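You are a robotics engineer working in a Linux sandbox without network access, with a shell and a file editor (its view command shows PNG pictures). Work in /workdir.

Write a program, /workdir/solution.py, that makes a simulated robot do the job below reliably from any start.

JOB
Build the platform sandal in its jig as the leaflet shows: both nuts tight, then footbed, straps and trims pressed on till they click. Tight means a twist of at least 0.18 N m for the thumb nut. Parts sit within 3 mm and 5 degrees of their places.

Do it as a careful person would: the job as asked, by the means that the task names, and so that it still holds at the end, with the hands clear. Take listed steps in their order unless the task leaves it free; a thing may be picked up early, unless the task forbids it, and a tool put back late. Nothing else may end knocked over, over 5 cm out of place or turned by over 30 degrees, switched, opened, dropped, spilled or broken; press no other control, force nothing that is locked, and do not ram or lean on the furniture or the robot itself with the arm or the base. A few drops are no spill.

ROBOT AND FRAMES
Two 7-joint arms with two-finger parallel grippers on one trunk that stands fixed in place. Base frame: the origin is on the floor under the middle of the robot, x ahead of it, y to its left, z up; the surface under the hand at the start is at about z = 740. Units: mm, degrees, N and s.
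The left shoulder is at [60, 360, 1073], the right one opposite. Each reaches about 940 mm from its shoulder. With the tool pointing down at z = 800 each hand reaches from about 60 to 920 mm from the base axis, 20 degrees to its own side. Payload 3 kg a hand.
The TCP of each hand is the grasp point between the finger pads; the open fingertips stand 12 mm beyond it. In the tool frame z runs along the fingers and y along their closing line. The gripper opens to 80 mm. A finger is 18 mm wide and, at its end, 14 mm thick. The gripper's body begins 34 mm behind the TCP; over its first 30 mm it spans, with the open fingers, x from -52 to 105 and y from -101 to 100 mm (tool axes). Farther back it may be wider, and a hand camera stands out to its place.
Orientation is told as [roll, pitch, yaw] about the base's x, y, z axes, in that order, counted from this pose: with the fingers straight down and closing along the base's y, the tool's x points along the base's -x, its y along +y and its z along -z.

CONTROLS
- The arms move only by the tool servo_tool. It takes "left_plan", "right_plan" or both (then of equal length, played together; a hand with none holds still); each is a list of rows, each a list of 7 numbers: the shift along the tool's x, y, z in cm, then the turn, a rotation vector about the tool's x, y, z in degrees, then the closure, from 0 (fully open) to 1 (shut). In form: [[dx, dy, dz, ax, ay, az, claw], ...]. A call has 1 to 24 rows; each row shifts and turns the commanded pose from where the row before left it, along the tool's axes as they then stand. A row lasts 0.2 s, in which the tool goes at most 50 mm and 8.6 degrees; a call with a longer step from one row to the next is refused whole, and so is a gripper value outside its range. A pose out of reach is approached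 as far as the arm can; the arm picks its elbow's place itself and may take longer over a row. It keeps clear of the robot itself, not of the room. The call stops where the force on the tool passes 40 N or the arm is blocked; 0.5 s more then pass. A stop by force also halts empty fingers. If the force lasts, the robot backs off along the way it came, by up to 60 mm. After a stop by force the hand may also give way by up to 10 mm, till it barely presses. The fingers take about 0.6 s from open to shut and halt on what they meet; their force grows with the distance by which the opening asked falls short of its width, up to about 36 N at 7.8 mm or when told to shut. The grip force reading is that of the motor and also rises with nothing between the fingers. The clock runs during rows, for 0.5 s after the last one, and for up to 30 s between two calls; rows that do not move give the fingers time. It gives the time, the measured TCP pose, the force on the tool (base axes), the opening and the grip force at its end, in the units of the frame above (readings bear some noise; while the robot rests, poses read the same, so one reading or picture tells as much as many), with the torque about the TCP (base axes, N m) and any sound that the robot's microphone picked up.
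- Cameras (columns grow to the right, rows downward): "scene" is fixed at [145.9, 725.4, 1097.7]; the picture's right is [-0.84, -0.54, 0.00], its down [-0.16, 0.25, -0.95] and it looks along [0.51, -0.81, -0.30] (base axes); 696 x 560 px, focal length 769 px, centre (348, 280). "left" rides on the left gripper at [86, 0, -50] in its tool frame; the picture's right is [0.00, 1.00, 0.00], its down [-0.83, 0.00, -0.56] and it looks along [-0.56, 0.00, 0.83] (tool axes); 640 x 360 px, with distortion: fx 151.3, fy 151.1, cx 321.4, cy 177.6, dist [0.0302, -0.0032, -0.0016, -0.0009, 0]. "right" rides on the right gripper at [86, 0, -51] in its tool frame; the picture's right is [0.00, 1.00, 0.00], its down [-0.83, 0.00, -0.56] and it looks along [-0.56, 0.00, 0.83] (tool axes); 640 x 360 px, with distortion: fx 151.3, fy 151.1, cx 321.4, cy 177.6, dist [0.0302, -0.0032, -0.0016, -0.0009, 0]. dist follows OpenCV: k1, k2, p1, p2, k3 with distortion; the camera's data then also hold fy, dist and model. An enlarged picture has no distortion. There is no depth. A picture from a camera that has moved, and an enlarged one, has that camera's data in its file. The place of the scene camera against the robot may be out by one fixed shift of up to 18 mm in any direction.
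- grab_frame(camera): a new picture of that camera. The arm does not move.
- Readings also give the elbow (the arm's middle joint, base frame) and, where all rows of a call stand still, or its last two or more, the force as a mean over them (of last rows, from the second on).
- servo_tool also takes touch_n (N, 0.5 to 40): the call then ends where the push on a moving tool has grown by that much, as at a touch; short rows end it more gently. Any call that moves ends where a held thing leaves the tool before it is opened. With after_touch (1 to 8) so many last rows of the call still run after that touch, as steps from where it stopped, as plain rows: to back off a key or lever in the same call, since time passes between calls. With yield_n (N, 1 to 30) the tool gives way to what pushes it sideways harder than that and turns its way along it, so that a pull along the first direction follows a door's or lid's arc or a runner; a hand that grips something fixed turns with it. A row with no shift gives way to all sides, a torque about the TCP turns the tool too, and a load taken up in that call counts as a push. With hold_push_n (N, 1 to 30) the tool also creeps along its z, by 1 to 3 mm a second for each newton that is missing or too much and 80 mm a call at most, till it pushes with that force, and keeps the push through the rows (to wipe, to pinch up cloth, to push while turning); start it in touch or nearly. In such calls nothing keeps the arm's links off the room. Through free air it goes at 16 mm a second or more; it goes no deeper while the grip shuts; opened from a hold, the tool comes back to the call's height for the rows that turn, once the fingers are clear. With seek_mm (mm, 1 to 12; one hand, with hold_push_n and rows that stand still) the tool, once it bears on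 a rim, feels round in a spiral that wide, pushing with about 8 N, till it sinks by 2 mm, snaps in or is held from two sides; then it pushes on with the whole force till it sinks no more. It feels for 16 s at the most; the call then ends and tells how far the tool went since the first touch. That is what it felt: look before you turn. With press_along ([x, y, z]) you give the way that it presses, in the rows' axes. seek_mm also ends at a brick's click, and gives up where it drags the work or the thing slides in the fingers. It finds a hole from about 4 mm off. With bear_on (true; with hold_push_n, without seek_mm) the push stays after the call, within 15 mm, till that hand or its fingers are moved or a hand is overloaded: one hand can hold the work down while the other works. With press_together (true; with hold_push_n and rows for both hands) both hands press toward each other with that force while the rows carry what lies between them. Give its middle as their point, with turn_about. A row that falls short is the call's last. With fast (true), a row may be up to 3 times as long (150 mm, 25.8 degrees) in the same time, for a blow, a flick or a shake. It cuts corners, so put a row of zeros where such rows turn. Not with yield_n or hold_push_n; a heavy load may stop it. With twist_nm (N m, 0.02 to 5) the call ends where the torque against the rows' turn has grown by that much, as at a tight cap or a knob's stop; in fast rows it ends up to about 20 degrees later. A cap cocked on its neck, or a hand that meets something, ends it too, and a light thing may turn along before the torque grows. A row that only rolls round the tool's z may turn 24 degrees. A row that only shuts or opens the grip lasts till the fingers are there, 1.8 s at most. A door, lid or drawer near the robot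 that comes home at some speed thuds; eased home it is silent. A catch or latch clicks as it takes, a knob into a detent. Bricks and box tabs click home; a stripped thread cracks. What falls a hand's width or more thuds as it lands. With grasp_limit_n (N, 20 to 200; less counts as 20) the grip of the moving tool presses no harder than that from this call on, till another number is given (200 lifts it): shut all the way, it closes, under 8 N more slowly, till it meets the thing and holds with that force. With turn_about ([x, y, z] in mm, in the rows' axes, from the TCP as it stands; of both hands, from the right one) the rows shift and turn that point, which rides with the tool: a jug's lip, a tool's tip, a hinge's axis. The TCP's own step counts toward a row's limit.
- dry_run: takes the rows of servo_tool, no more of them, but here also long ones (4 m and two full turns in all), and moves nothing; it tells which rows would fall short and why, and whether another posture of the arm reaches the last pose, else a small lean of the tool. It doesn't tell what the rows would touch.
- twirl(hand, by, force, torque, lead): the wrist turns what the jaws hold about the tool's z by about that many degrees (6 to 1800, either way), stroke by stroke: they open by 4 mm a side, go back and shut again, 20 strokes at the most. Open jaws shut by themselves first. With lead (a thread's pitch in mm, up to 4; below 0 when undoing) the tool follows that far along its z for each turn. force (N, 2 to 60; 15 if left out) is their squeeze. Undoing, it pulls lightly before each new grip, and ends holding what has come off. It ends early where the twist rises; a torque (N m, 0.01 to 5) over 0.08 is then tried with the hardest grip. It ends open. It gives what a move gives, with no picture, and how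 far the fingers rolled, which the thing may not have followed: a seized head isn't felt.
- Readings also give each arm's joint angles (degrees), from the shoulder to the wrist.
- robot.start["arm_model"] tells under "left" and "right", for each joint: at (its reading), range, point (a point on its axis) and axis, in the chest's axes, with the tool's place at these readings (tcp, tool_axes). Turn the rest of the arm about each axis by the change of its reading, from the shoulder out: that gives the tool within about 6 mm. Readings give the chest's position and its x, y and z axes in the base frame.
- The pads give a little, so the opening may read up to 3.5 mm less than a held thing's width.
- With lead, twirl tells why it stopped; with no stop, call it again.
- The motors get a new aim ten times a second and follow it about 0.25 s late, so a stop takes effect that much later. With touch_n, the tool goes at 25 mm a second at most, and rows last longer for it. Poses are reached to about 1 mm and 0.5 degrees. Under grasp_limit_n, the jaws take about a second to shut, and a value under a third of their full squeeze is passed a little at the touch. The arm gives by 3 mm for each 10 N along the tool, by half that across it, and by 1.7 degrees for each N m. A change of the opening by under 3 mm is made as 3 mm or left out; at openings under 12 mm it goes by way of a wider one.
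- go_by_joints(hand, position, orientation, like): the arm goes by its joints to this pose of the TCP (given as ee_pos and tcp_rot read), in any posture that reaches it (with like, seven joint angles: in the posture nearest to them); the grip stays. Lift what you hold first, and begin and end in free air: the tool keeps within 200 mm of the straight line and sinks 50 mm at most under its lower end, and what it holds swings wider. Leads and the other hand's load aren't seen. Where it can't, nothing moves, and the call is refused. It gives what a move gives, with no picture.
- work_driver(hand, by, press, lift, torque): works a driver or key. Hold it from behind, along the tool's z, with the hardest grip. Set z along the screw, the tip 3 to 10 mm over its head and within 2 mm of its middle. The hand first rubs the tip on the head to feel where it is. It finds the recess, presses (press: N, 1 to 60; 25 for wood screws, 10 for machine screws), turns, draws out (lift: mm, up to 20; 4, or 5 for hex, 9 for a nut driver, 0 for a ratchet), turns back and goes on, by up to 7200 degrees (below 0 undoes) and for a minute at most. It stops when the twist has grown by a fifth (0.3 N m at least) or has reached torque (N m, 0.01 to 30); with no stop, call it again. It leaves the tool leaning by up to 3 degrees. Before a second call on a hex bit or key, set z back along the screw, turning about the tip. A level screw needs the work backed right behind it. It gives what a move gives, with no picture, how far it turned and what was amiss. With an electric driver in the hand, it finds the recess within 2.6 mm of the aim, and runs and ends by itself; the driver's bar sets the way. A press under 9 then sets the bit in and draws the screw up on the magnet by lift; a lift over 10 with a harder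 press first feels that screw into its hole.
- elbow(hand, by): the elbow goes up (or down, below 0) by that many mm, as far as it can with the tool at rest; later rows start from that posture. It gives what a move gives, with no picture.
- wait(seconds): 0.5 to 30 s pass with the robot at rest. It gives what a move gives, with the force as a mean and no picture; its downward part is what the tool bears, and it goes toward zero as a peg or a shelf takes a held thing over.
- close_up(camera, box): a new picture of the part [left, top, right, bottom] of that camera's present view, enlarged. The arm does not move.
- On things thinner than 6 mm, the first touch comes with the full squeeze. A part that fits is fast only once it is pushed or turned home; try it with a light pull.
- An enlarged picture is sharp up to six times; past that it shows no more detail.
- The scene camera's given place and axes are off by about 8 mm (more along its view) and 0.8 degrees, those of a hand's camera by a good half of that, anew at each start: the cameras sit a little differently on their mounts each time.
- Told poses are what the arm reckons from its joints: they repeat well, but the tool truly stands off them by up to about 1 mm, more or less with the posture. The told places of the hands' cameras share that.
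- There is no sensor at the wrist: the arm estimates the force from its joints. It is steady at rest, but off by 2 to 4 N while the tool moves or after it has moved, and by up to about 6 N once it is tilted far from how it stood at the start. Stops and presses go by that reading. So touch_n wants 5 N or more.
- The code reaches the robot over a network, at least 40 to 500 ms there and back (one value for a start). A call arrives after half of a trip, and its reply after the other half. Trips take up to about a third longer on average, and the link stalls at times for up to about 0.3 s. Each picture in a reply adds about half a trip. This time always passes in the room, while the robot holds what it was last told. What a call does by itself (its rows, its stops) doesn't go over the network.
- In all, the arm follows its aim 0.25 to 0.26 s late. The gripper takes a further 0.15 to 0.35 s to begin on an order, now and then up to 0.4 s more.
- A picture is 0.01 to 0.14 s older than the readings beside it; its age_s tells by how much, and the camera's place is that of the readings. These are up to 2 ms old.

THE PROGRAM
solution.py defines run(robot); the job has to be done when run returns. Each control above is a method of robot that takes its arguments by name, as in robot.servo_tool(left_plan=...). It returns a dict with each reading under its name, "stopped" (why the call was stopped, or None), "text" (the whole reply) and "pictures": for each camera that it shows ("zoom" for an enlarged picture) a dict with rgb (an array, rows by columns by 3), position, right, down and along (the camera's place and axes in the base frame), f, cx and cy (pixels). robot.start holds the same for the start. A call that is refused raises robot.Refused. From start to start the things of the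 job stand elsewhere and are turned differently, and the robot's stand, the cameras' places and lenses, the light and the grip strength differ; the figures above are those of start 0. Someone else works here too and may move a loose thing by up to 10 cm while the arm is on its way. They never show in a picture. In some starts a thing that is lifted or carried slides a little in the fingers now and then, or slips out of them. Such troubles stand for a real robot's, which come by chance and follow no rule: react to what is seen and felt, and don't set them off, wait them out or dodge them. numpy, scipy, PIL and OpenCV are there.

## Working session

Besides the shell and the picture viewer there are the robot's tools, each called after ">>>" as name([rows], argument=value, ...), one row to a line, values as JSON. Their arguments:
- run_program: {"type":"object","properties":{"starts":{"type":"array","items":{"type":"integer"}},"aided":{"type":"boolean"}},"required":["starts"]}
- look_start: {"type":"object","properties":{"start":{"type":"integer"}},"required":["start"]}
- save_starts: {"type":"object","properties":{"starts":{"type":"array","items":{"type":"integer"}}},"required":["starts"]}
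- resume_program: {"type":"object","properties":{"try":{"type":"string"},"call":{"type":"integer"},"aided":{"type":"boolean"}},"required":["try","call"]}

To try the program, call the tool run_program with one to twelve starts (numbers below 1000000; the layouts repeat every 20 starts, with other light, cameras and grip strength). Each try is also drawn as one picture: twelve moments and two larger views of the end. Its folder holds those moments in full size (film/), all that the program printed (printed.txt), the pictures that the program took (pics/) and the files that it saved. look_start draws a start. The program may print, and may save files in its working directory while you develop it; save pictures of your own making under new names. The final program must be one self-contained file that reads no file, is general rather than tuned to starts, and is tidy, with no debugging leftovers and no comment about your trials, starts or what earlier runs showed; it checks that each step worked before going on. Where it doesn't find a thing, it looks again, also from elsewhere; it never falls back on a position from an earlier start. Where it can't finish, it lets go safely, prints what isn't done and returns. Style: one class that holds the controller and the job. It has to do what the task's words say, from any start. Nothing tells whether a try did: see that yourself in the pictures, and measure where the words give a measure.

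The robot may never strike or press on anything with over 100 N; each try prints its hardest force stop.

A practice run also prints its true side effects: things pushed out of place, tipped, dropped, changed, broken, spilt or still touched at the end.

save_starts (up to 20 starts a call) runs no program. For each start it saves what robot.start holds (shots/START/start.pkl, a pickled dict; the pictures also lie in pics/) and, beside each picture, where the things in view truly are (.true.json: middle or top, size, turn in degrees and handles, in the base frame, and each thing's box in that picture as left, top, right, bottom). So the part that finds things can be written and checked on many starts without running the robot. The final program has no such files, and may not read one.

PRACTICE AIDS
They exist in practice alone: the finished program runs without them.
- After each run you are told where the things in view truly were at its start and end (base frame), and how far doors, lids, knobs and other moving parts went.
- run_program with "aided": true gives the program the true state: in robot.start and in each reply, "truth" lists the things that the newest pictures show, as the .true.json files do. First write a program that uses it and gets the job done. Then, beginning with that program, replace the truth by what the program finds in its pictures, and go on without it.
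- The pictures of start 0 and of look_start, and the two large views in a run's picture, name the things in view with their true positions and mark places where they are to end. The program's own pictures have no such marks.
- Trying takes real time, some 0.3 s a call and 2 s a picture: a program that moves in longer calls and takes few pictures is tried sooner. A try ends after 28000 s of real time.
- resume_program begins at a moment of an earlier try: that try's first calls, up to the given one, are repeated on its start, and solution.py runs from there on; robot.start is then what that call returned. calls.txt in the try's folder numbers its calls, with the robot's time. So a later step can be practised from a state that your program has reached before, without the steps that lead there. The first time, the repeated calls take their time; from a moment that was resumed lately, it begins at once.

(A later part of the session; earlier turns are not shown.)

```bash
cd /workdir; cat src/f_plan.py
```

```text
    # ---- Keeping clear ----

    def level(self):
        return TABLE + BOARD if self.board is None else self.board[2, 3]

    def ground(self, points, overhang=0.0):
        """The height of the board or the table under the points."""
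        if self.board is None:
            return np.full(points.shape[:-1], self.level())
        local = (points[..., :2] - self.board[:2, 3]) @ self.board[:2, :2]
        low, high = np.transpose([BOARD_X, BOARD_Y])
        return self.level() - BOARD * (np.maximum(low - local, local - high).max(axis=-1) > overhang)

    def cloud(self, kind, pose):
        return placed(pose, self.shapes[kind].cloud)

    def seat(self, step, yaw=0):
        return self.sandal @ frame((step.x, 0, step.z), (0, 0, yaw))

    def sandal_solids(self, steps=None):
        """Clouds of the sandal's parts, as it stands or after so many steps."""
        if self.sandal is None:
            return []
        studs = [np.vstack([at_height(ring(4, 8, x), z) for z in np.linspace(OUTSOLE, STUD_TOP, 15)]) for x in STUDS]
        return ([placed(self.sandal, stud) for stud in studs] + [self.cloud("outsole", self.sandal)]
                + [self.cloud(step.kind, self.seat(step)) for step in STEPS[:steps or self.done]])

    def obstacles(self, but=None):
        return np.vstack([self.room, *self.sandal_solids(),
                          *(self.cloud(part.kind, part.pose) for part in self.parts if part is not but)])

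    @staticmethod
    def distance(pose, boxes, cloud, most=30.0):
        """How far the cloud's points keep from boxes in the pose's frame, up to `most`."""
        local = placed(inverse(pose), cloud)
        near = (local > boxes[:, 0].min(axis=0) - most) & (local < boxes[:, 1].max(axis=0) + most)
        local = local[near.all(axis=1)].T
        outside = np.maximum(boxes[:, 0, :, None] - local, local - boxes[:, 1, :, None])
        return outside.max(axis=1).min(initial=most)

    def clearance(self, tool, gap, cloud, load=None):
        """The room round a hand and its load; that over the ground, which is well known, counts more."""
        boxes = hand_boxes(gap)
        x, y, z = placed(inverse(tool), cloud[cloud[:, 2] > self.level() + 30]).T
        wrist = np.hypot(np.maximum(np.hypot(x, y) - WRIST_SWEEP, 0), z + WRIST).min(initial=np.inf)
        room = min(self.distance(tool, boxes, cloud), wrist - WRIST_RADIUS)
        points = placed(tool, boxes[:, CORNERS, (0, 1, 2)].reshape(-1, 3))
        if load:
            room = min(room, self.distance(tool @ load.pose, self.shapes[load.kind].box[None], cloud))
            points = np.vstack([points, self.cloud(load.kind, tool @ load.pose)])
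        return min(room, 4 * (points[:, 2] - self.ground(points)).min())

    def effort(self, hand, tool, gap, cloud):
        """How awkward it is to bring the hand to this pose and away again; infinite if it can't be done."""
        if tool[2, 2] > -0.57:
            return np.inf
        strain = max(self.strain(hand, pose) for pose in (tool, backed(tool, 100), raised(tool, 110)))
        room = 12.0
        for pose in (tool, *(backed(tool, d) for d in (15, 35, 65, 100)), *(raised(tool, h) for h in (20, 50, 100))):
            if strain > 1 or room < 1.5:
                return np.inf
            room = min(room, self.clearance(pose, gap, cloud))
        return 10 / max(room, 0.1) + strain ** 4 + slant(tool) / 40

    def travel(self, hand, goal):
        """Goes to the goal over whatever is in the way, and no higher than need be."""
        start, cloud = self.aim[hand], self.obstacles()

        def room(pose):
            return self.clearance(pose, 80 * (1 - self.claw[hand]), cloud, self.load[hand])

        needed = min(15.0, room(start), room(goal)) - 0.5
        for height in min(start[2, 3], goal[2, 3]) + np.arange(0, 300, 25):
            up, over = (raised(pose, max(height - pose[2, 3], 0)) for pose in (start, goal))
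            if all(room(pose) > needed for pose in self.through(hand, [over], up, stride=15)):
                break
        self.move(hand, up, over, goal)

    def wound(self, hand):
        """Whether the arm has drifted far from the posture in which its joints have room to all sides."""
        return abs(self.state[f"{hand}_joint angles"][2]) > 50

    def park(self, hand):
        spot = frame(self.shoulder[hand] + np.multiply(PARK, (1, SIDES[hand], 1)), DOWN)
        if apart(self.aim[hand], spot)[0] > 10:
            self.travel(hand, spot)
        if self.wound(hand):
            self.call("go_by_joints", hand=hand, position=self.state[f"{hand}_ee_pos"],
                      orientation=self.state[f"{hand}_tcp_rot"], like=UPRIGHT)
            self.aim[hand] = self.pose(hand)

    def make_way(self, hand):
        """Takes the other arm aside, and unwinds this one."""
        for each in SIDES:
            if each != hand or self.wound(hand):
                self.park(each)

    def look_from(self, hand, point, distance, attitudes):
        """Takes the camera to look at a point, in the first of the attitudes that the arm can take."""
        self.make_way(hand)
        for attitude in attitudes:
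            pose = self.viewpoint(hand, point, distance, self.attitude(hand, point, *attitude))
            if (self.strain(hand, pose) < 1 and self.clearance(pose, 80, self.obstacles()) > 10
                    and self.can_follow(hand, [pose])):
                return self.travel(hand, pose)
        raise Trouble(f"the {hand} camera can't get a view")

    # ---- Choosing how to take a part ----

    def holds(self, pose, grips, cloud):
        """The easiest ways for each hand to take a part where it lies."""
        found = []
        for hand in SIDES:
            rated = [SimpleNamespace(hand=hand, grip=grip, cost=self.effort(hand, pose @ grip.pose, grip.gap, cloud))
                     for grip in grips]
            found += best_first(rated)[:12]
        return found

    def plans(self, holds, seats, cloud):
        """The ways, best first, of taking a part with one of the holds and putting it on one of the seats."""
        return best_first([
            SimpleNamespace(hand=hold.hand, grip=hold.grip, seat=seat,
                            cost=hold.cost + self.effort(hold.hand, seat @ hold.grip.pose, hold.grip.gap, cloud))
            for hold in holds for seat in seats])

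    def direct_plans(self, part, pose):
        """Ways of taking a part, if it lay so, straight to the next seat for its kind."""
        step = next(step for step in STEPS[self.done:] if step.kind == part.kind)
        seats = [self.seat(step, yaw) for yaw in range(0, 360, self.shapes[step.kind].period)]
        others = self.obstacles(but=part)
        grips = [grip for grip in self.grips[part.kind] if grip.final]
        return self.plans(self.holds(pose, grips, np.vstack([others, self.cloud(part.kind, pose)])), seats, others)

    def spare_seats(self, part):
        """For each free spot, the nearest on the board first, the poses in which a part could lie there."""
        box = self.shapes[part.kind].box[None]
        tilts = [(0, 90, 0), (0, -90, 0), (0, 0, 0)] if part.kind in STRAPS else [(0, 0, 0)]
        rests = [frame(rotation=(0, 0, yaw)) @ self.resting(part.kind, turn(tilt))
                 for tilt in tilts for yaw in range(0, 360, 90 if part.kind in SOLES else 30)]
        others = self.obstacles(but=part)
        keep_off = [(others[others[:, 2] > self.level()], 40)]
        keep_off += [(self.cloud(sole.kind, sole.pose), 100) for sole in self.parts if sole.kind in SOLES and sole is not part]
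        spots = [self.board @ frame((side * x, y, z)) for side in (1, -1) for x, y, z in SPARE_SPOTS]
        for spot in sorted(spots, key=lambda spot: (-round(spot[2, 3]), apart(spot, part.pose)[0])):
            yield [spot @ rest for rest in rests
                   if all(self.distance(spot @ rest, box, cloud, room) >= room for cloud, room in keep_off)]

    def plans_aside(self, part):
        """Ways of moving a part to a spot from which it can go straight to its seat."""
        others = self.obstacles(but=part)
        holds = self.holds(part.pose, self.grips[part.kind], self.obstacles())
        for spares in self.spare_seats(part) if holds else ():
            plans, found = self.plans(holds, spares, others), []
            for spare in spares:
                ways = [plan for plan in plans if plan.seat is spare][:2]
                onward = ways and self.direct_plans(part, spare)
                for plan in ways if onward else ():
                    plan.cost += onward[0].cost
                    found.append(plan)
            yield from best_first(found)[:4]

    def drag_plans(self, part):
        """Ways of drawing a sole toward the middle of the board."""
        others = self.obstacles(but=part)
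        inward = -np.sign((inverse(self.board) @ part.pose)[0, 3]) * self.board[:3, 0]
        holds = self.holds(part.pose, drag_grips(self.shapes[part.kind]), others)
        for length in (90, 60, 30):
            seat = frame(length * inward) @ part.pose
            if self.distance(seat, self.shapes[part.kind].box[None], others[others[:, 2] > self.level()]) > 5:
                yield from self.plans(holds, [seat], others)[:4]

    def blockers(self, part):
        """The loose parts that stand in the way of a hand that would take this one."""
        grips = self.grips[part.kind] + (drag_grips(self.shapes[part.kind]) if part.kind in SOLES else [])
        for hold in best_first(self.holds(part.pose, grips, np.vstack([self.room, *self.sandal_solids()]))):
            tools = [backed(part.pose @ hold.grip.pose, distance) for distance in (0, 35)]
            for other in [other for other in self.parts if other is not part]:
                if min(self.clearance(tool, hold.grip.gap, self.cloud(other.kind, other.pose)) for tool in tools) < 3:
                    yield other

    def first_sound(self, part, plans):
        """The first of the plans that the arm says it can follow."""
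        for plan in itertools.islice(plans, 12):
            self.make_way(plan.hand)
            pick, place = part.pose @ plan.grip.pose, plan.seat @ plan.grip.pose
            if self.can_follow(plan.hand, [backed(pick, 100), pick, raised(pick, 100), raised(place, 110), place]):
                return plan
        return None
```

```bash
cd /workdir; cat src/g_job.py
```

```text
    # ---- Handling parts ----

    def reach_for(self, part, plan):
        """Brings the open hand to the part, looking on the way; gives up if the part lies elsewhere."""
        hand, goal = plan.hand, part.pose @ plan.grip.pose
        self.claw[hand] = 1 - plan.grip.gap / 80
        for distance, go in ((100, self.travel), (45, self.move)):
            go(hand, backed(goal, distance))
            self.inspect(hand, part)
            shift, angle = apart(goal, part.pose @ plan.grip.pose)
            if shift > 7 or angle > 12:
                self.move(hand, backed(goal, 100))
                return False
            goal = part.pose @ plan.grip.pose
        if self.feel(hand, goal, 10) and apart(self.aim[hand], goal)[0] > 3:
            self.move(hand, backed(self.aim[hand], 80))
            raise Trouble(f"the hand met something on its way to the {part.kind}")
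        return True

    def take(self, part, plan):
        """Shuts the fingers on the part and lifts it."""
        hand, width = plan.hand, plan.grip.width
        self.set_gap(hand, 0)
        if not 0.75 * width - 4 < self.gap(hand) < width + 4:
            self.let_go(hand, plan.grip.gap)
            raise Trouble(f"the fingers missed the {part.kind}")
        self.parts = [other for other in self.parts if other is not part]
        self.load[hand] = SimpleNamespace(kind=part.kind, pose=inverse(plan.grip.pose), gap=plan.grip.gap,
                                          width=self.gap(hand), source=self.aim[hand])
        self.move(hand, raised(self.aim[hand], 30), stride=15)
        self.check_load(hand)

    def holding(self, hand):
        return self.load[hand] and self.gap(hand) > self.load[hand].width / 2 - 0.5

    def check_load(self, hand):
        """Sees how the part sits between the fingers."""
        load = self.load[hand]
        view = self.shoot(hand, self.cloud(load.kind, self.pose(hand) @ load.pose), margin=12)
        if not self.holding(hand):
            raise Trouble(f"the {load.kind} has slipped out of the fingers")

        def tried(x=0, z=0, pitch=0):
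            guess = view.tool @ frame((x, 0, z), (0, pitch, 0)) @ load.pose
            return self.fit([view], load.kind, guess, (3, 1, 3, 2, 6, 2), about=view.tool)

        pose, quality = tried()
        if quality < 0.45:
            others = itertools.starmap(tried, itertools.product((-6, 0, 6), (0, 6), (-12, 0, 12)))
            pose, quality = max(others, key=lambda other: other[1])
        if quality < 0.3:
            raise Trouble(f"the {load.kind} is not in the fingers as it should be")
        load.pose = inverse(view.tool) @ pose

    def let_go(self, hand, gap):
        self.set_gap(hand, gap)
        self.load[hand] = None
        self.move(hand, backed(self.aim[hand], 100), stride=25)

    def set_down(self, hand, goal):
        """Lays the held part on the board, with the tool at the goal or where the part touches."""
        load = self.load[hand]
        self.travel(hand, raised(goal, 40))
        self.feel(hand, raised(goal, -1), 6)
        self.let_go(hand, load.gap)

    def drag(self, part, plan):
        """Draws a sole over the board with the fingertips that rest on it."""
        hand, way = plan.hand, plan.seat[:3, 3] - part.pose[:3, 3]
        self.feel(hand, raised(self.aim[hand], -5), 5)
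        start = self.aim[hand]
        self.push(hand, self.between(hand, start, frame(way) @ start, stride=5), 6)
        part.pose = frame(0.85 * (self.aim[hand] - start)[:3, 3] * (1, 1, 0)) @ part.pose
        self.move(hand, raised(self.aim[hand], 100))
        self.inspect(hand, part)

    def shift(self, part):
        """Moves a part to where it is easier to take; tells whether there was a way to try."""
        if plan := self.first_sound(part, self.plans_aside(part)):
            if self.reach_for(part, plan):
                self.take(part, plan)
                self.set_down(plan.hand, plan.seat @ plan.grip.pose)
                self.parts.append(SimpleNamespace(kind=part.kind, pose=plan.seat))
        elif part.kind in SOLES and (plan := self.first_sound(part, self.drag_plans(part))):
            if self.reach_for(part, plan):
                self.drag(part, plan)
        return bool(plan)

    def fetch(self, kind):
        """Gets a part into a hand so that it can go on its seat, first moving it or its neighbours if need be."""
        for _ in range(8):
            parts = sorted((part for part in self.parts if part.kind == kind),
                           key=lambda part: apart(part.pose, self.sandal)[0])
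            if not parts:
                raise Trouble(f"no {kind} was found")
            for part in parts:
                if plan := self.first_sound(part, self.direct_plans(part, part.pose)):
                    if self.reach_for(part, plan):
                        self.take(part, plan)
                        return plan
                    break
            else:
                if not any(self.shift(part) for part in itertools.chain(parts, self.blockers(parts[0]))):
                    break
        raise Trouble(f"no hand can take the {kind} where it lies")

    def clear_round(self):
        """Moves the parts away that the growing sandal would hem in."""
        for part in [part for part in self.parts if part.kind not in (*SOLES, STEPS[self.done].kind)]:
            its_turn = max(index for index, step in enumerate(STEPS) if step.kind == part.kind)
            grips = [grip for grip in self.grips[part.kind] if grip.final or part.kind in STRAPS]
            holds = self.holds(part.pose, grips, np.vstack([self.room, *self.sandal_solids(its_turn)]))
            if not any(hold.cost < 5 for hold in holds):
                self.shift(part)

    # ---- Fitting parts to the sandal ----

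    def sight(self, hand, kind, pose, spread):
        """Fits a part that is on the sandal, near the given pose, to a new picture."""
        view = self.shoot(hand, self.cloud(kind, pose))
        if load := self.load[hand]:
            self.blank(view, [self.cloud(load.kind, view.tool @ load.pose)])
        return self.fit([view], kind, pose, spread)

    def sight_seat(self, hand, step, seat):
        """Where a seat is, by a look at what bears it."""
        if step.kind in TRIMS:
            expected = raised(self.seat(step), -PLATE)
            pose, quality = self.sight(hand, "plate", expected, (2, 2, 0.2, 0.1, 0.1, 0.01))
        else:
            expected = self.seat(self.top_sole(self.done))
            pose, quality = self.sight(hand, self.top_sole(self.done).kind, expected, (2, 2, 1.5, 0.3, 0.3, 1.5))
        seen = pose @ inverse(expected) @ frame(self.seat(step)[:3, 3], seat[:3, :3])
        return frame(seen[:3, 3], [0, 0, heading(seen[:3, 0])]) if quality > 0.4 else seat

    @staticmethod
    def top_sole(steps):
        return [step for step in STEPS[:steps] if step.kind in SOLES][-1]

    def lower(self, hand, step, seat):
        """Lowers the held part into its guide till it bears; where it misses, lifts it and tries beside that.

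        It never rubs sideways, which would tip the tall sandal out of its jig.
        """
        load, top = self.load[hand], step.rise
        for count, hop in enumerate(HOPS):
            if count % 8 == 0 and step.kind not in SOLES:
                self.travel(hand, raised(seat @ inverse(load.pose), 100))
                seat = self.sight_seat(hand, step, seat)
            if count % 8 == 0 or step.kind in (*SOLES, *STRAPS):
                self.travel(hand, raised(seat @ inverse(load.pose), step.rise + 15))
                self.check_load(hand)
            goal = frame(hop) @ seat @ inverse(load.pose)
            if self.clearance(raised(goal, 3), load.width + 4, self.obstacles()) < 0.5:
                raise Trouble(f"the {step.kind} has slid too far in the fingers")
            self.move(hand, raised(goal, step.rise + 7), raised(goal, step.rise + 4), stride=6)
            self.feel(hand, raised(goal, max(step.rise - 12, -2)), 6, stride=4)
            height = self.pose(hand)[2, 3] - goal[2, 3]
            self.note("   hop", count, goal[:3, :3].T @ hop, goal[:3, :3].T @ (self.pose(hand)[:3, 3] - goal[:3, 3] + hop) , round(height, 1), self.clicked)
            if not self.holding(hand):
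                raise Trouble(f"the {step.kind} has slipped out of the fingers")
            top = np.clip(height, top, step.rise + 1.5)
            if self.clicked or height < top - step.sink and (step.fixing != "stack" or self.slide_home(hand, goal)):
                return
            self.move(hand, raised(goal, step.rise + 7), stride=15)
        raise Trouble(f"the {step.kind} would not go onto its seat")

    def slide_home(self, hand, goal):
        """Slides a layer down the studs; tells whether it got to the goal."""
        self.feel(hand, raised(goal, -2), 20, stride=4)
        return self.pose(hand)[2, 3] - goal[2, 3] < 2.5

    def press(self, hand):
        """Presses down, harder and harder, till there is a click or the fingers slide."""
        start = self.pose(hand)[2, 3]
        for force in (12, 20, 26, 30, 30):
            if not self.clicked and self.pose(hand)[2, 3] > start - 8:
                self.push(hand, [self.aim[hand]] * 8, force)
                self.note("   press", force, self.pose(hand)[2, 3] - start, self.state[f"{hand}_ft_force"], self.state.get("heard"))
        if not self.clicked and self.pose(hand)[2, 3] > start - 8:
            self.play(hand, [raised(self.aim[hand], -1), *[raised(self.aim[hand], -2)] * 8])
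        self.ease(hand)

    def sound_hold(self, pose, grips, failing):
        """A plan that brings a hand to one of these grips on a part that stays where it is."""
        cloud = self.obstacles()
        plan = self.first_sound(SimpleNamespace(pose=pose), self.plans(self.holds(pose, grips, cloud), [pose], cloud))
        if not plan:
            raise Trouble(failing)
        return plan

    def press_on(self, step, pose):
        """Presses a part that sits at this pose down onto its seat with shut fingers."""
        top = (-30 if step.kind in SOLES else 0, 0, self.shapes[step.kind].box[1, 2] + TIP + 4)
        grips = [grip(top, turn([0, 0, yaw])[0], -UP, 0) for yaw in range(0, 360, 30)]
        seat = self.seat(step)
        plan = self.sound_hold(seat, grips, f"no hand can press on the {step.kind}")
        hand, tool = plan.hand, seat @ plan.grip.pose
        self.claw[hand] = 1.0
        self.travel(hand, raised(tool, 30 + pose[2, 3] - seat[2, 3]))
        self.feel(hand, raised(tool, -8), 6 if step.fixing == "click" else 15)
        if step.fixing == "click":
            self.press(hand)
        self.move(hand, raised(tool, 100))
        return hand

    def screw_down(self, hand):
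        """Runs the nut between the fingers down its stud and tightens it."""
        self.load[hand] = None
        for _ in range(7):
            stopped = self.call("twirl", hand=hand, by=1800, force=15, torque=0.25, lead=PITCH)["stopped"] or ""
            self.aim[hand], self.claw[hand] = self.pose(hand), 1 - self.gap(hand) / 80
            self.note("   twirl", stopped, self.pose(hand)[:3, 3])
            if "nothing" in stopped:
                raise Trouble("the nut came off its stud")
            if "twist" in stopped and self.tighten(hand):
                return
        raise Trouble("the nut did not get tight")

    def tighten(self, hand):
        """Turns the nut with the hardest grip, at most till the fingers slip over a corner; tells whether it is tight."""
        point = self.aim[hand][:3, 3]
        self.move(hand, frame(point, self.attitude(hand, point, self.bearing(hand, point) - 45 * SIDES[hand])))
        gap, rest, twists = self.gap(hand), self.state[f"{hand}_ft_torque"][2], [0.0]
        self.set_gap(hand, 0)
        while len(twists) < 20 and twists[-1] < 0.4 and not twists[-1] < max(twists) > TIGHT:
            self.play(hand, [self.aim[hand] @ frame(rotation=(0, 0, 4))])
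            twists.append(self.state[f"{hand}_ft_torque"][2] - rest)
        self.note("   twists", np.round(twists, 2).tolist())
        self.set_gap(hand, gap)
        return max(twists) > TIGHT

    def look_at_seat(self, hand, step, turned=0):
        yaw = self.spelled(hand, self.aim[hand])[5] + turned
        self.look_from(hand, placed(self.seat(step), self.shapes[step.kind].middle), 190,
                       [(yaw + more, lean) for more in (0, 40, -40, 80, -80, 130, -130) for lean in (0, 15, 30)])

    def sits(self, hand, step):
        """Looks whether a part is on its seat, and how the sandal now lies in its jig."""
        middle = frame(self.shapes[step.kind].middle)
        sole = self.top_sole(self.done + 1)
        for turned in (0, 50):
            self.look_at_seat(hand, step, turned)
            pose, quality = self.sight(hand, sole.kind, self.seat(sole), (3, 3, 3, 2, 2, 3))
            if quality > 0.6 and apart(pose, self.seat(sole))[0] < 5 and slant(pose) < 3:
                self.sandal = frame([*pose[:2, 3], self.level()], [0, 0, heading(pose[:3, 0])])
            if sole is not step:
                pose, quality = self.sight(hand, step.kind, self.seat(step), (3, 3, 3, 2, 2, 8))
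            if quality > 0.45 and apart(pose @ middle, self.seat(step) @ middle)[0] < 4 and slant(pose) < 5:
                return True
        return False

    def finish(self, hand, step):
        """Checks a part that has been put on, after pressing it home if it has not clicked yet."""
        if step.fixing == "click" and not self.clicked and (part := self.perched(hand, step)):
            hand = self.press_on(step, part.pose)
        if step.fixing == "click" and not self.clicked:
            raise Trouble(f"the {step.kind} did not click home")
        if not self.sits(hand, step):
            raise Trouble(f"the {step.kind} does not sit as it should")

    def carry_out(self, step):
        if self.done >= 3:
            self.clear_round()
        plan = self.fetch(step.kind)
        hand = self.fitter = plan.hand
        self.clicked = False
        self.lower(hand, step, plan.seat)
        if step.fixing == "screw":
            self.screw_down(hand)
        elif step.fixing == "click":
            self.press(hand)
        self.let_go(hand, plan.grip.gap)
        self.finish(hand, step)

    # ---- After a mishap ----

    def free_hands(self):
        """Lays back what a hand still holds, and lifts empty fingers clear."""
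        for hand in SIDES:
            if self.holding(hand):
                self.move(hand, raised(self.aim[hand], 50), stride=15)
                self.set_down(hand, self.load[hand].source)
            elif self.aim[hand][2, 3] < self.level() + 200:
                self.let_go(hand, min(self.gap(hand) + 10, 80))
            self.load[hand] = None
            self.set_gap(hand, 80)

    def perched(self, hand, step):
        """Looks for the step's part on its guide, above its seat or on it; gives it if it is there."""
        self.look_at_seat(hand, step)
        seat, seen = self.seat(step), []
        for height in np.linspace(0, step.rise, int(step.rise / 6) + 2):
            pose, quality = self.sight(hand, step.kind, raised(seat, height), (3, 3, 4, 4, 4, 8))
            x, y, z = pose[:3, 3] - seat[:3, 3]
            if quality > 0.5 and np.hypot(x, y) < 4 and -4 < z < step.rise + 4 and slant(pose) < 10:
                seen.append(SimpleNamespace(kind=step.kind, pose=pose, quality=quality))
        return max(seen, key=lambda part: part.quality, default=None)

    def take_up(self, step):
        """Finishes the step if its part has been left on its guide; tells whether it had."""
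        hand = self.fitter
        part = hand and self.perched(hand, step)
        if not part:
            return False
        if step.fixing == "screw":
            part.pose = raised(self.seat(step), max(part.pose[2, 3] - self.seat(step)[2, 3], 0) + 1)
            grips = [grip for grip in self.grips[step.kind] if grip.final]
            plan = self.sound_hold(part.pose, grips, f"no hand can reach the {step.kind}")
            hand, tool = plan.hand, part.pose @ plan.grip.pose
            self.claw[hand] = 1 - plan.grip.gap / 80
            self.travel(hand, raised(tool, 40))
            self.feel(hand, tool, 8)
            self.set_gap(hand, 0)
            self.screw_down(hand)
            self.let_go(hand, plan.grip.gap)
        elif step.fixing == "stack":
            hand = self.press_on(step, part.pose)
        self.finish(hand, step)
        return True

    def build(self):
        """Takes the steps in their order, with several tries at each."""
        troubles = 0
        while self.done < len(STEPS) and troubles < TRIES:
            try:
                self.attempt(STEPS[self.done], again=troubles > 0)
                self.done, self.fitter, troubles = self.done + 1, None, 0
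            except (Trouble, self.robot.Refused) as trouble:
                print(f"Step {self.done + 1}: {trouble}.")
                troubles += 1
        self.withdraw()

    def attempt(self, step, again):
        if again:
            self.free_hands()
            if self.take_up(step):
                return
        if not len(self.room):
            self.find_jig()
        if again or not self.surveys:
            self.survey()
        self.carry_out(step)

    def withdraw(self):
        """Takes the hands clear and tells what is not done."""
        try:
            if self.done < len(STEPS):
                self.free_hands()
            for hand in SIDES:
                self.park(hand)
        except (Trouble, self.robot.Refused) as trouble:
            print(f"The hands are not parked: {trouble}.")
        missing = ", ".join(step.kind for step in STEPS[self.done:])
        print(f"Not fitted: {missing}." if missing else "The sandal is built.")
```

```bash
cd /workdir; cat src/c_vision.py src/d_find.py
```

```text
    # ---- Looking ----

    def viewpoint(self, hand, point, distance, rotation):
        """The tool pose from which the camera sees the point well clear of the fingers."""
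        ray = turn([0, -22, 0]) @ UP
        return frame(point - rotation @ (self.lens[hand][:3, 3] + distance * ray), rotation)

    def shoot(self, hand, points, margin=10.0):
        """An enlarged picture that shows these points with a margin (mm) round them."""
        optics = self.optics[hand]
        local = placed(inverse(self.pose(hand) @ self.lens[hand]), points)
        depth = np.maximum(local[:, 2:], 10.0)
        flat = np.clip(local[:, :2] / depth, -2, 2)
        radial = 1 + np.polyval([optics["dist"][1], optics["dist"][0], 0], (flat ** 2).sum(axis=1))
        pixels = (optics["cx"], optics["cy"]) + optics["f"] * flat * radial[:, None]
        spare = optics["f"] * margin / depth
        low, high = (pixels - spare).min(axis=0), (pixels + spare).max(axis=0)
        size = np.array(optics["rgb"].shape[1::-1])
        finest = max(optics["f"] / (3 * np.median(depth)), 1 / 6)      # three pixels to a mm will do
        half = size / 2 * min(max(*((high - low) / size), finest), 1)
        middle = np.clip((low + high) / 2, half, size - half)
        box = np.round(np.r_[middle - half, middle + half]).astype(int).tolist()
        picture = self.call("close_up", camera=hand, box=box)["pictures"]["zoom"]
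        view = SimpleNamespace(hand=hand, tool=self.pose(hand), f=picture["f"], rgb=np.array(picture["rgb"]),
                               centre=np.array([picture["cx"], picture["cy"]]), blurs={})
        view.free = np.pad(np.ones(np.subtract(view.rgb.shape[:2], 8), np.uint8), 4)
        own = [*hand_boxes(self.gap(hand))[:4], ((-32, -101, -36), (32, 101, -34))]
        self.blank(view, [placed(view.tool, corners(box)) for box in own])
        colours = np.log(view.rgb[::4, ::4][view.free[::4, ::4] > 0] + 12.0)
        colours = colours[colours.sum(axis=1) > np.percentile(colours.sum(axis=1), 30)]
        tint = np.ptp(colours, axis=1)
        view.grey = np.median(colours[tint <= np.percentile(tint, 25)], axis=0)
        return view

    def blank(self, view, solids):
        """Leaves what these solids hide out of the view."""
        view.free &= 1 - cv2.dilate(self.cover(view, solids), np.ones((7, 7), np.uint8))

    def camera(self, view, lens=None):
        """The true pose of the camera that took the view."""
        return view.tool @ (self.lens[view.hand] if lens is None else lens)

    def project(self, view, points, camera=None):
        local = placed(inverse(self.camera(view) if camera is None else camera), points)
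        return view.centre + view.f * local[..., :2] / np.maximum(local[..., 2:], 5.0)

    @staticmethod
    def sample(image, pixels):
        pixels = pixels.astype(np.float32)
        if pixels.ndim == 2:
            return SandalBuilder.sample(image, pixels[:, None])[:, 0]
        return cv2.remap(image, pixels[..., 0], pixels[..., 1], cv2.INTER_LINEAR)

    @staticmethod
    def blurred(view, sigma):
        if sigma not in view.blurs:
            view.blurs[sigma] = cv2.GaussianBlur(view.rgb.astype(np.float32), (0, 0), sigma)
        return view.blurs[sigma]

    def cover(self, view, solids):
        """A mask of the pixels on which convex solids (given by their corners) fall."""
        mask = np.zeros(view.rgb.shape[:2], np.uint8)
        for solid in solids:
            pixels = np.clip(self.project(view, solid), -3000, 3000)
            cv2.fillConvexPoly(mask, cv2.convexHull(np.round(pixels * 8).astype(np.int32)), 1, shift=3)
        return mask

    def shown_edges(self, view, model, pose):
        """The edge samples that should show: their indices, pixels and outward normals."""
        eye = placed(inverse(pose), self.camera(view)[:3, 3]) - model.point
        one, two = ((face * eye).sum(axis=1) > 0 for face in (model.one, model.two))
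        index = np.flatnonzero((one ^ two) | (model.crease & one))
        point = model.point[index]
        pixels, ahead, outside = (self.project(view, placed(pose, point + 0.1 * step)) for step in
                                  (0, model.tangent[index], model.one[index] + model.two[index]))
        normals = unit(ahead - pixels)[:, ::-1] * (1, -1)
        walls = self.project(view, placed(pose, point + 0.1 * model.two[index]))
        outside = np.where(model.crease[index, None], walls, outside)
        normals *= np.where(((outside - pixels) * normals).sum(axis=1) < 0, -1, 1)[:, None]
        keep = self.sample(view.free, pixels) > 0
        if model.skin is not None:
            body = self.cover(view, placed(pose, model.skin))
            keep &= model.crease[index] | (self.sample(body, pixels + 3 * normals) == 0)
        return index[keep], pixels[keep], normals[keep]

    # ---- Fitting a part's edges to pictures ----

    def match(self, view, model, pose, reach):
        """For each shown edge sample, the likeliest edge of the picture within `reach` pixels."""
        index, pixels, normals = self.shown_edges(view, model, pose)
        if len(index) < 10:
            return None
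        fine = reach <= 3
        step = reach / 8
        offsets = np.arange(-11, 12) * step
        image = self.blurred(view, 0.8 if fine else 1.5 if reach < 16 else 3.0)
        line = self.sample(image, pixels[:, None] + offsets[:, None] * normals[:, None])
        if fine:
            strength = np.linalg.norm(line[:, 1:-5] - line[:, 5:-1], axis=2) / (line.mean(axis=(1, 2))[:, None] + 30)
        else:
            line = np.log(line + 12)
            drop = sum(line[:, 3 - k:20 - k] - line[:, 3 + k:20 + k] for k in (1, 2, 3)) / 3
            cue = model.cue[index]
            signed = np.einsum("nsc,nc->ns", drop, cue)
            contrast = np.linalg.norm(drop, axis=2) * 0.4
            strength = np.where(cue.any(axis=1)[:, None], np.maximum(signed, 0) + 0.15 * contrast, contrast)
        best = np.argmax(strength * np.exp(-0.5 * (offsets[3:-3] / reach) ** 2), axis=1)
        rows, inner = np.arange(len(best)), np.clip(best, 1, 15)
        before, peak, after = (strength[rows, inner + k] for k in (-1, 0, 1))
        shift = np.clip(0.5 * (before - after) / np.minimum(before - 2 * peak + after, -1e-6), -1, 1)
        weight = peak ** 2 / (peak ** 2 + (0.04 if fine else 0.08) ** 2) * (best == inner)
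        offset = (inner - 8 + shift) * step
        return SimpleNamespace(view=view, index=index, points=model.point[index], normals=normals,
                               found=pixels + offset[:, None] * normals, offset=offset, weight=weight)

    def misfit(self, match, pose, lens=None):
        pixels = self.project(match.view, placed(pose, match.points), self.camera(match.view, lens))
        return ((pixels - match.found) * match.normals).sum(axis=1)

    @staticmethod
    def solve(misfits, weights, start, spread, scale, rounds=3):
        """Robust least squares; `spread` is how far each unknown is expected to be from zero."""
        x = np.array(start, float)
        for _ in range(rounds):
            error = misfits(x)
            slopes = np.column_stack([(misfits(x + step) - error) / 0.01 for step in 0.01 * np.eye(len(x))])
            weight = weights / (1 + (error / scale) ** 2) ** 2 / (3 * scale) ** 2
            x -= np.linalg.solve(slopes.T @ (slopes * weight[:, None]) + np.diag(spread ** -2.0),
                                 slopes.T @ (weight * error) + x / spread ** 2)
        return x

    def fit(self, views, kind, guess, spread, about=None, reaches=(12, 8, 5, 3, 2)):
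        """Refines a pose; gives it with the share of its edges that the pictures confirm.

        `spread` is the doubt in the guess: shifts and turns along the axes of the frame `about`.
        """
        model = self.shapes[kind]
        if about is None:
            about = frame(placed(guess, model.middle))
        local = inverse(about) @ guess

        def posed(x):
            return about @ frame(x[:3], x[3:]) @ local

        x = np.zeros(6)
        for reach in (*reaches, None):
            matches = [self.match(view, model, posed(x), reach or 3) for view in views]
            matches = [match for match in matches if match]
            if not matches:
                return guess, 0.0
            weights = np.concatenate([match.weight for match in matches])
            if reach:
                x = self.solve(lambda y: np.concatenate([self.misfit(m, posed(y)) for m in matches]),
                               weights, x, np.array(spread, float), reach / 2, rounds=2)
        offsets = np.concatenate([match.offset for match in matches])
        return posed(x), float(np.mean(weights * np.exp(-(offsets / 1.5) ** 2)))


    # ---- Finding the jig ----

    def find_outsole(self):
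        """Looks for the outsole from over the table, and from elsewhere if it isn't there."""
        for (x, y), hand in itertools.product(((600, 180), (750, 100), (450, 350)), SIDES):
            point = np.array([x, y * SIDES[hand], TABLE])
            self.look_from(hand, point, 380, [(-178 * SIDES[hand], lean) for lean in (22, 30, 38)])
            view = self.shoot(hand, point + corners([(-230, -350, 0), (230, 350, 0)]), margin=0)
            for _, guess in self.guesses([view], "outsole", x + np.array([-220, 220]), point[1] + np.array([-400, 400]), 2):
                pose, quality = self.fit([view], "outsole", guess, (10, 10, 10, 1, 1, 5))
                if quality > 0.6:
                    return frame([*pose[:2, 3], self.level()], [0, 0, heading(pose[:3, 0])])
        raise Trouble("the outsole was not found")

    def find_jig(self):
        """Finds the outsole in its jig, checks both cameras on it and maps what stands round it."""
        self.board = self.sandal = self.find_outsole()
        seen = {hand: self.calibrate(hand, self.board) for hand in SIDES}
        mean = np.mean(list(seen.values()), axis=0)
        self.board = self.sandal = frame(mean[:3, 3], [0, 0, heading(mean[:3, 0])])
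        for hand in SIDES:
            self.bias[hand] = mean[:3, 3] - seen[hand][:3, 3]
            self.aim[hand] = frame(self.bias[hand]) @ self.aim[hand]
        rim = oblong(*BOARD_X, *BOARD_Y)
        solids = [at_height(spaced(np.vstack([rim, rim[:1]]), 4), -2)]
        for (x0, y0, low), (x1, y1, high) in FIXTURES:
            walls = spaced(oblong(x0, x1, y0, y1)[[0, 1, 2, 3, 0]], 6)
            solids += [at_height(walls, z) for z in np.arange(high, low, -12)]
            solids.append(at_height(grid((x0, x1), (y0, y1), 16).reshape(-1, 2), high))
        slope = spaced(np.array(LEAFLET)[:, 1:], 6)
        solids += [np.insert(slope, 0, x, axis=1) for x in np.linspace(LEAFLET[0][0], LEAFLET[1][0], 60)]
        self.room = placed(self.board, np.vstack(solids))

    def calibrate(self, hand, outsole):
        """Finds how the hand's camera sits on its mount, from views all round the outsole."""
        model, told = self.shapes["outsole"], self.lens[hand]
        spread = np.array([6, 6, 6, 0.5, 0.5, 0.5, 20, 20, 10, 0.2, 0.2, 3])
        x, views = np.zeros(12), []

        def unpack(y):
            return outsole @ frame(y[6:9], y[9:]), told @ frame(y[:3], y[3:6])

        def adjust(matches, scales):
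            weights = np.concatenate([match.weight for match in matches])
            for scale in scales:
                x[:] = self.solve(lambda y: np.concatenate([self.misfit(m, *unpack(y)) for m in matches]),
                                  weights, x, spread, scale)
            self.lens[hand] = unpack(x)[1]

        matches = []
        for yaw, lean, sway, distance in CALIBRATION_VIEWS:
            guess = unpack(x)[0]
            point = guess[:3, 3]
            yaw = self.bearing(hand, point) - SIDES[hand] * yaw
            try:
                self.look_from(hand, point, distance, [(yaw, lean + more, sway) for more in (0, 8, 16)])
            except Trouble:
                continue
            view = self.shoot(hand, placed(guess, model.cloud), margin=20 if len(views) < 3 else 10)
            seen, quality = self.fit([view], "outsole", guess, (12, 12, 12, 1, 1, 3), reaches=(24, 16, 10, 6, 3, 2))
            if quality > 0.3:
                views.append(view)
                matches.append(self.match(view, model, seen, 3))
                adjust(matches, (30, 8, 2))
        if len(views) < 4:
            raise Trouble(f"the {hand} camera could not be checked on the outsole")
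        for reach in (3, 2):
            adjust([self.match(view, model, unpack(x)[0], reach) for view in views], (1,))
        return unpack(x)[0]
```

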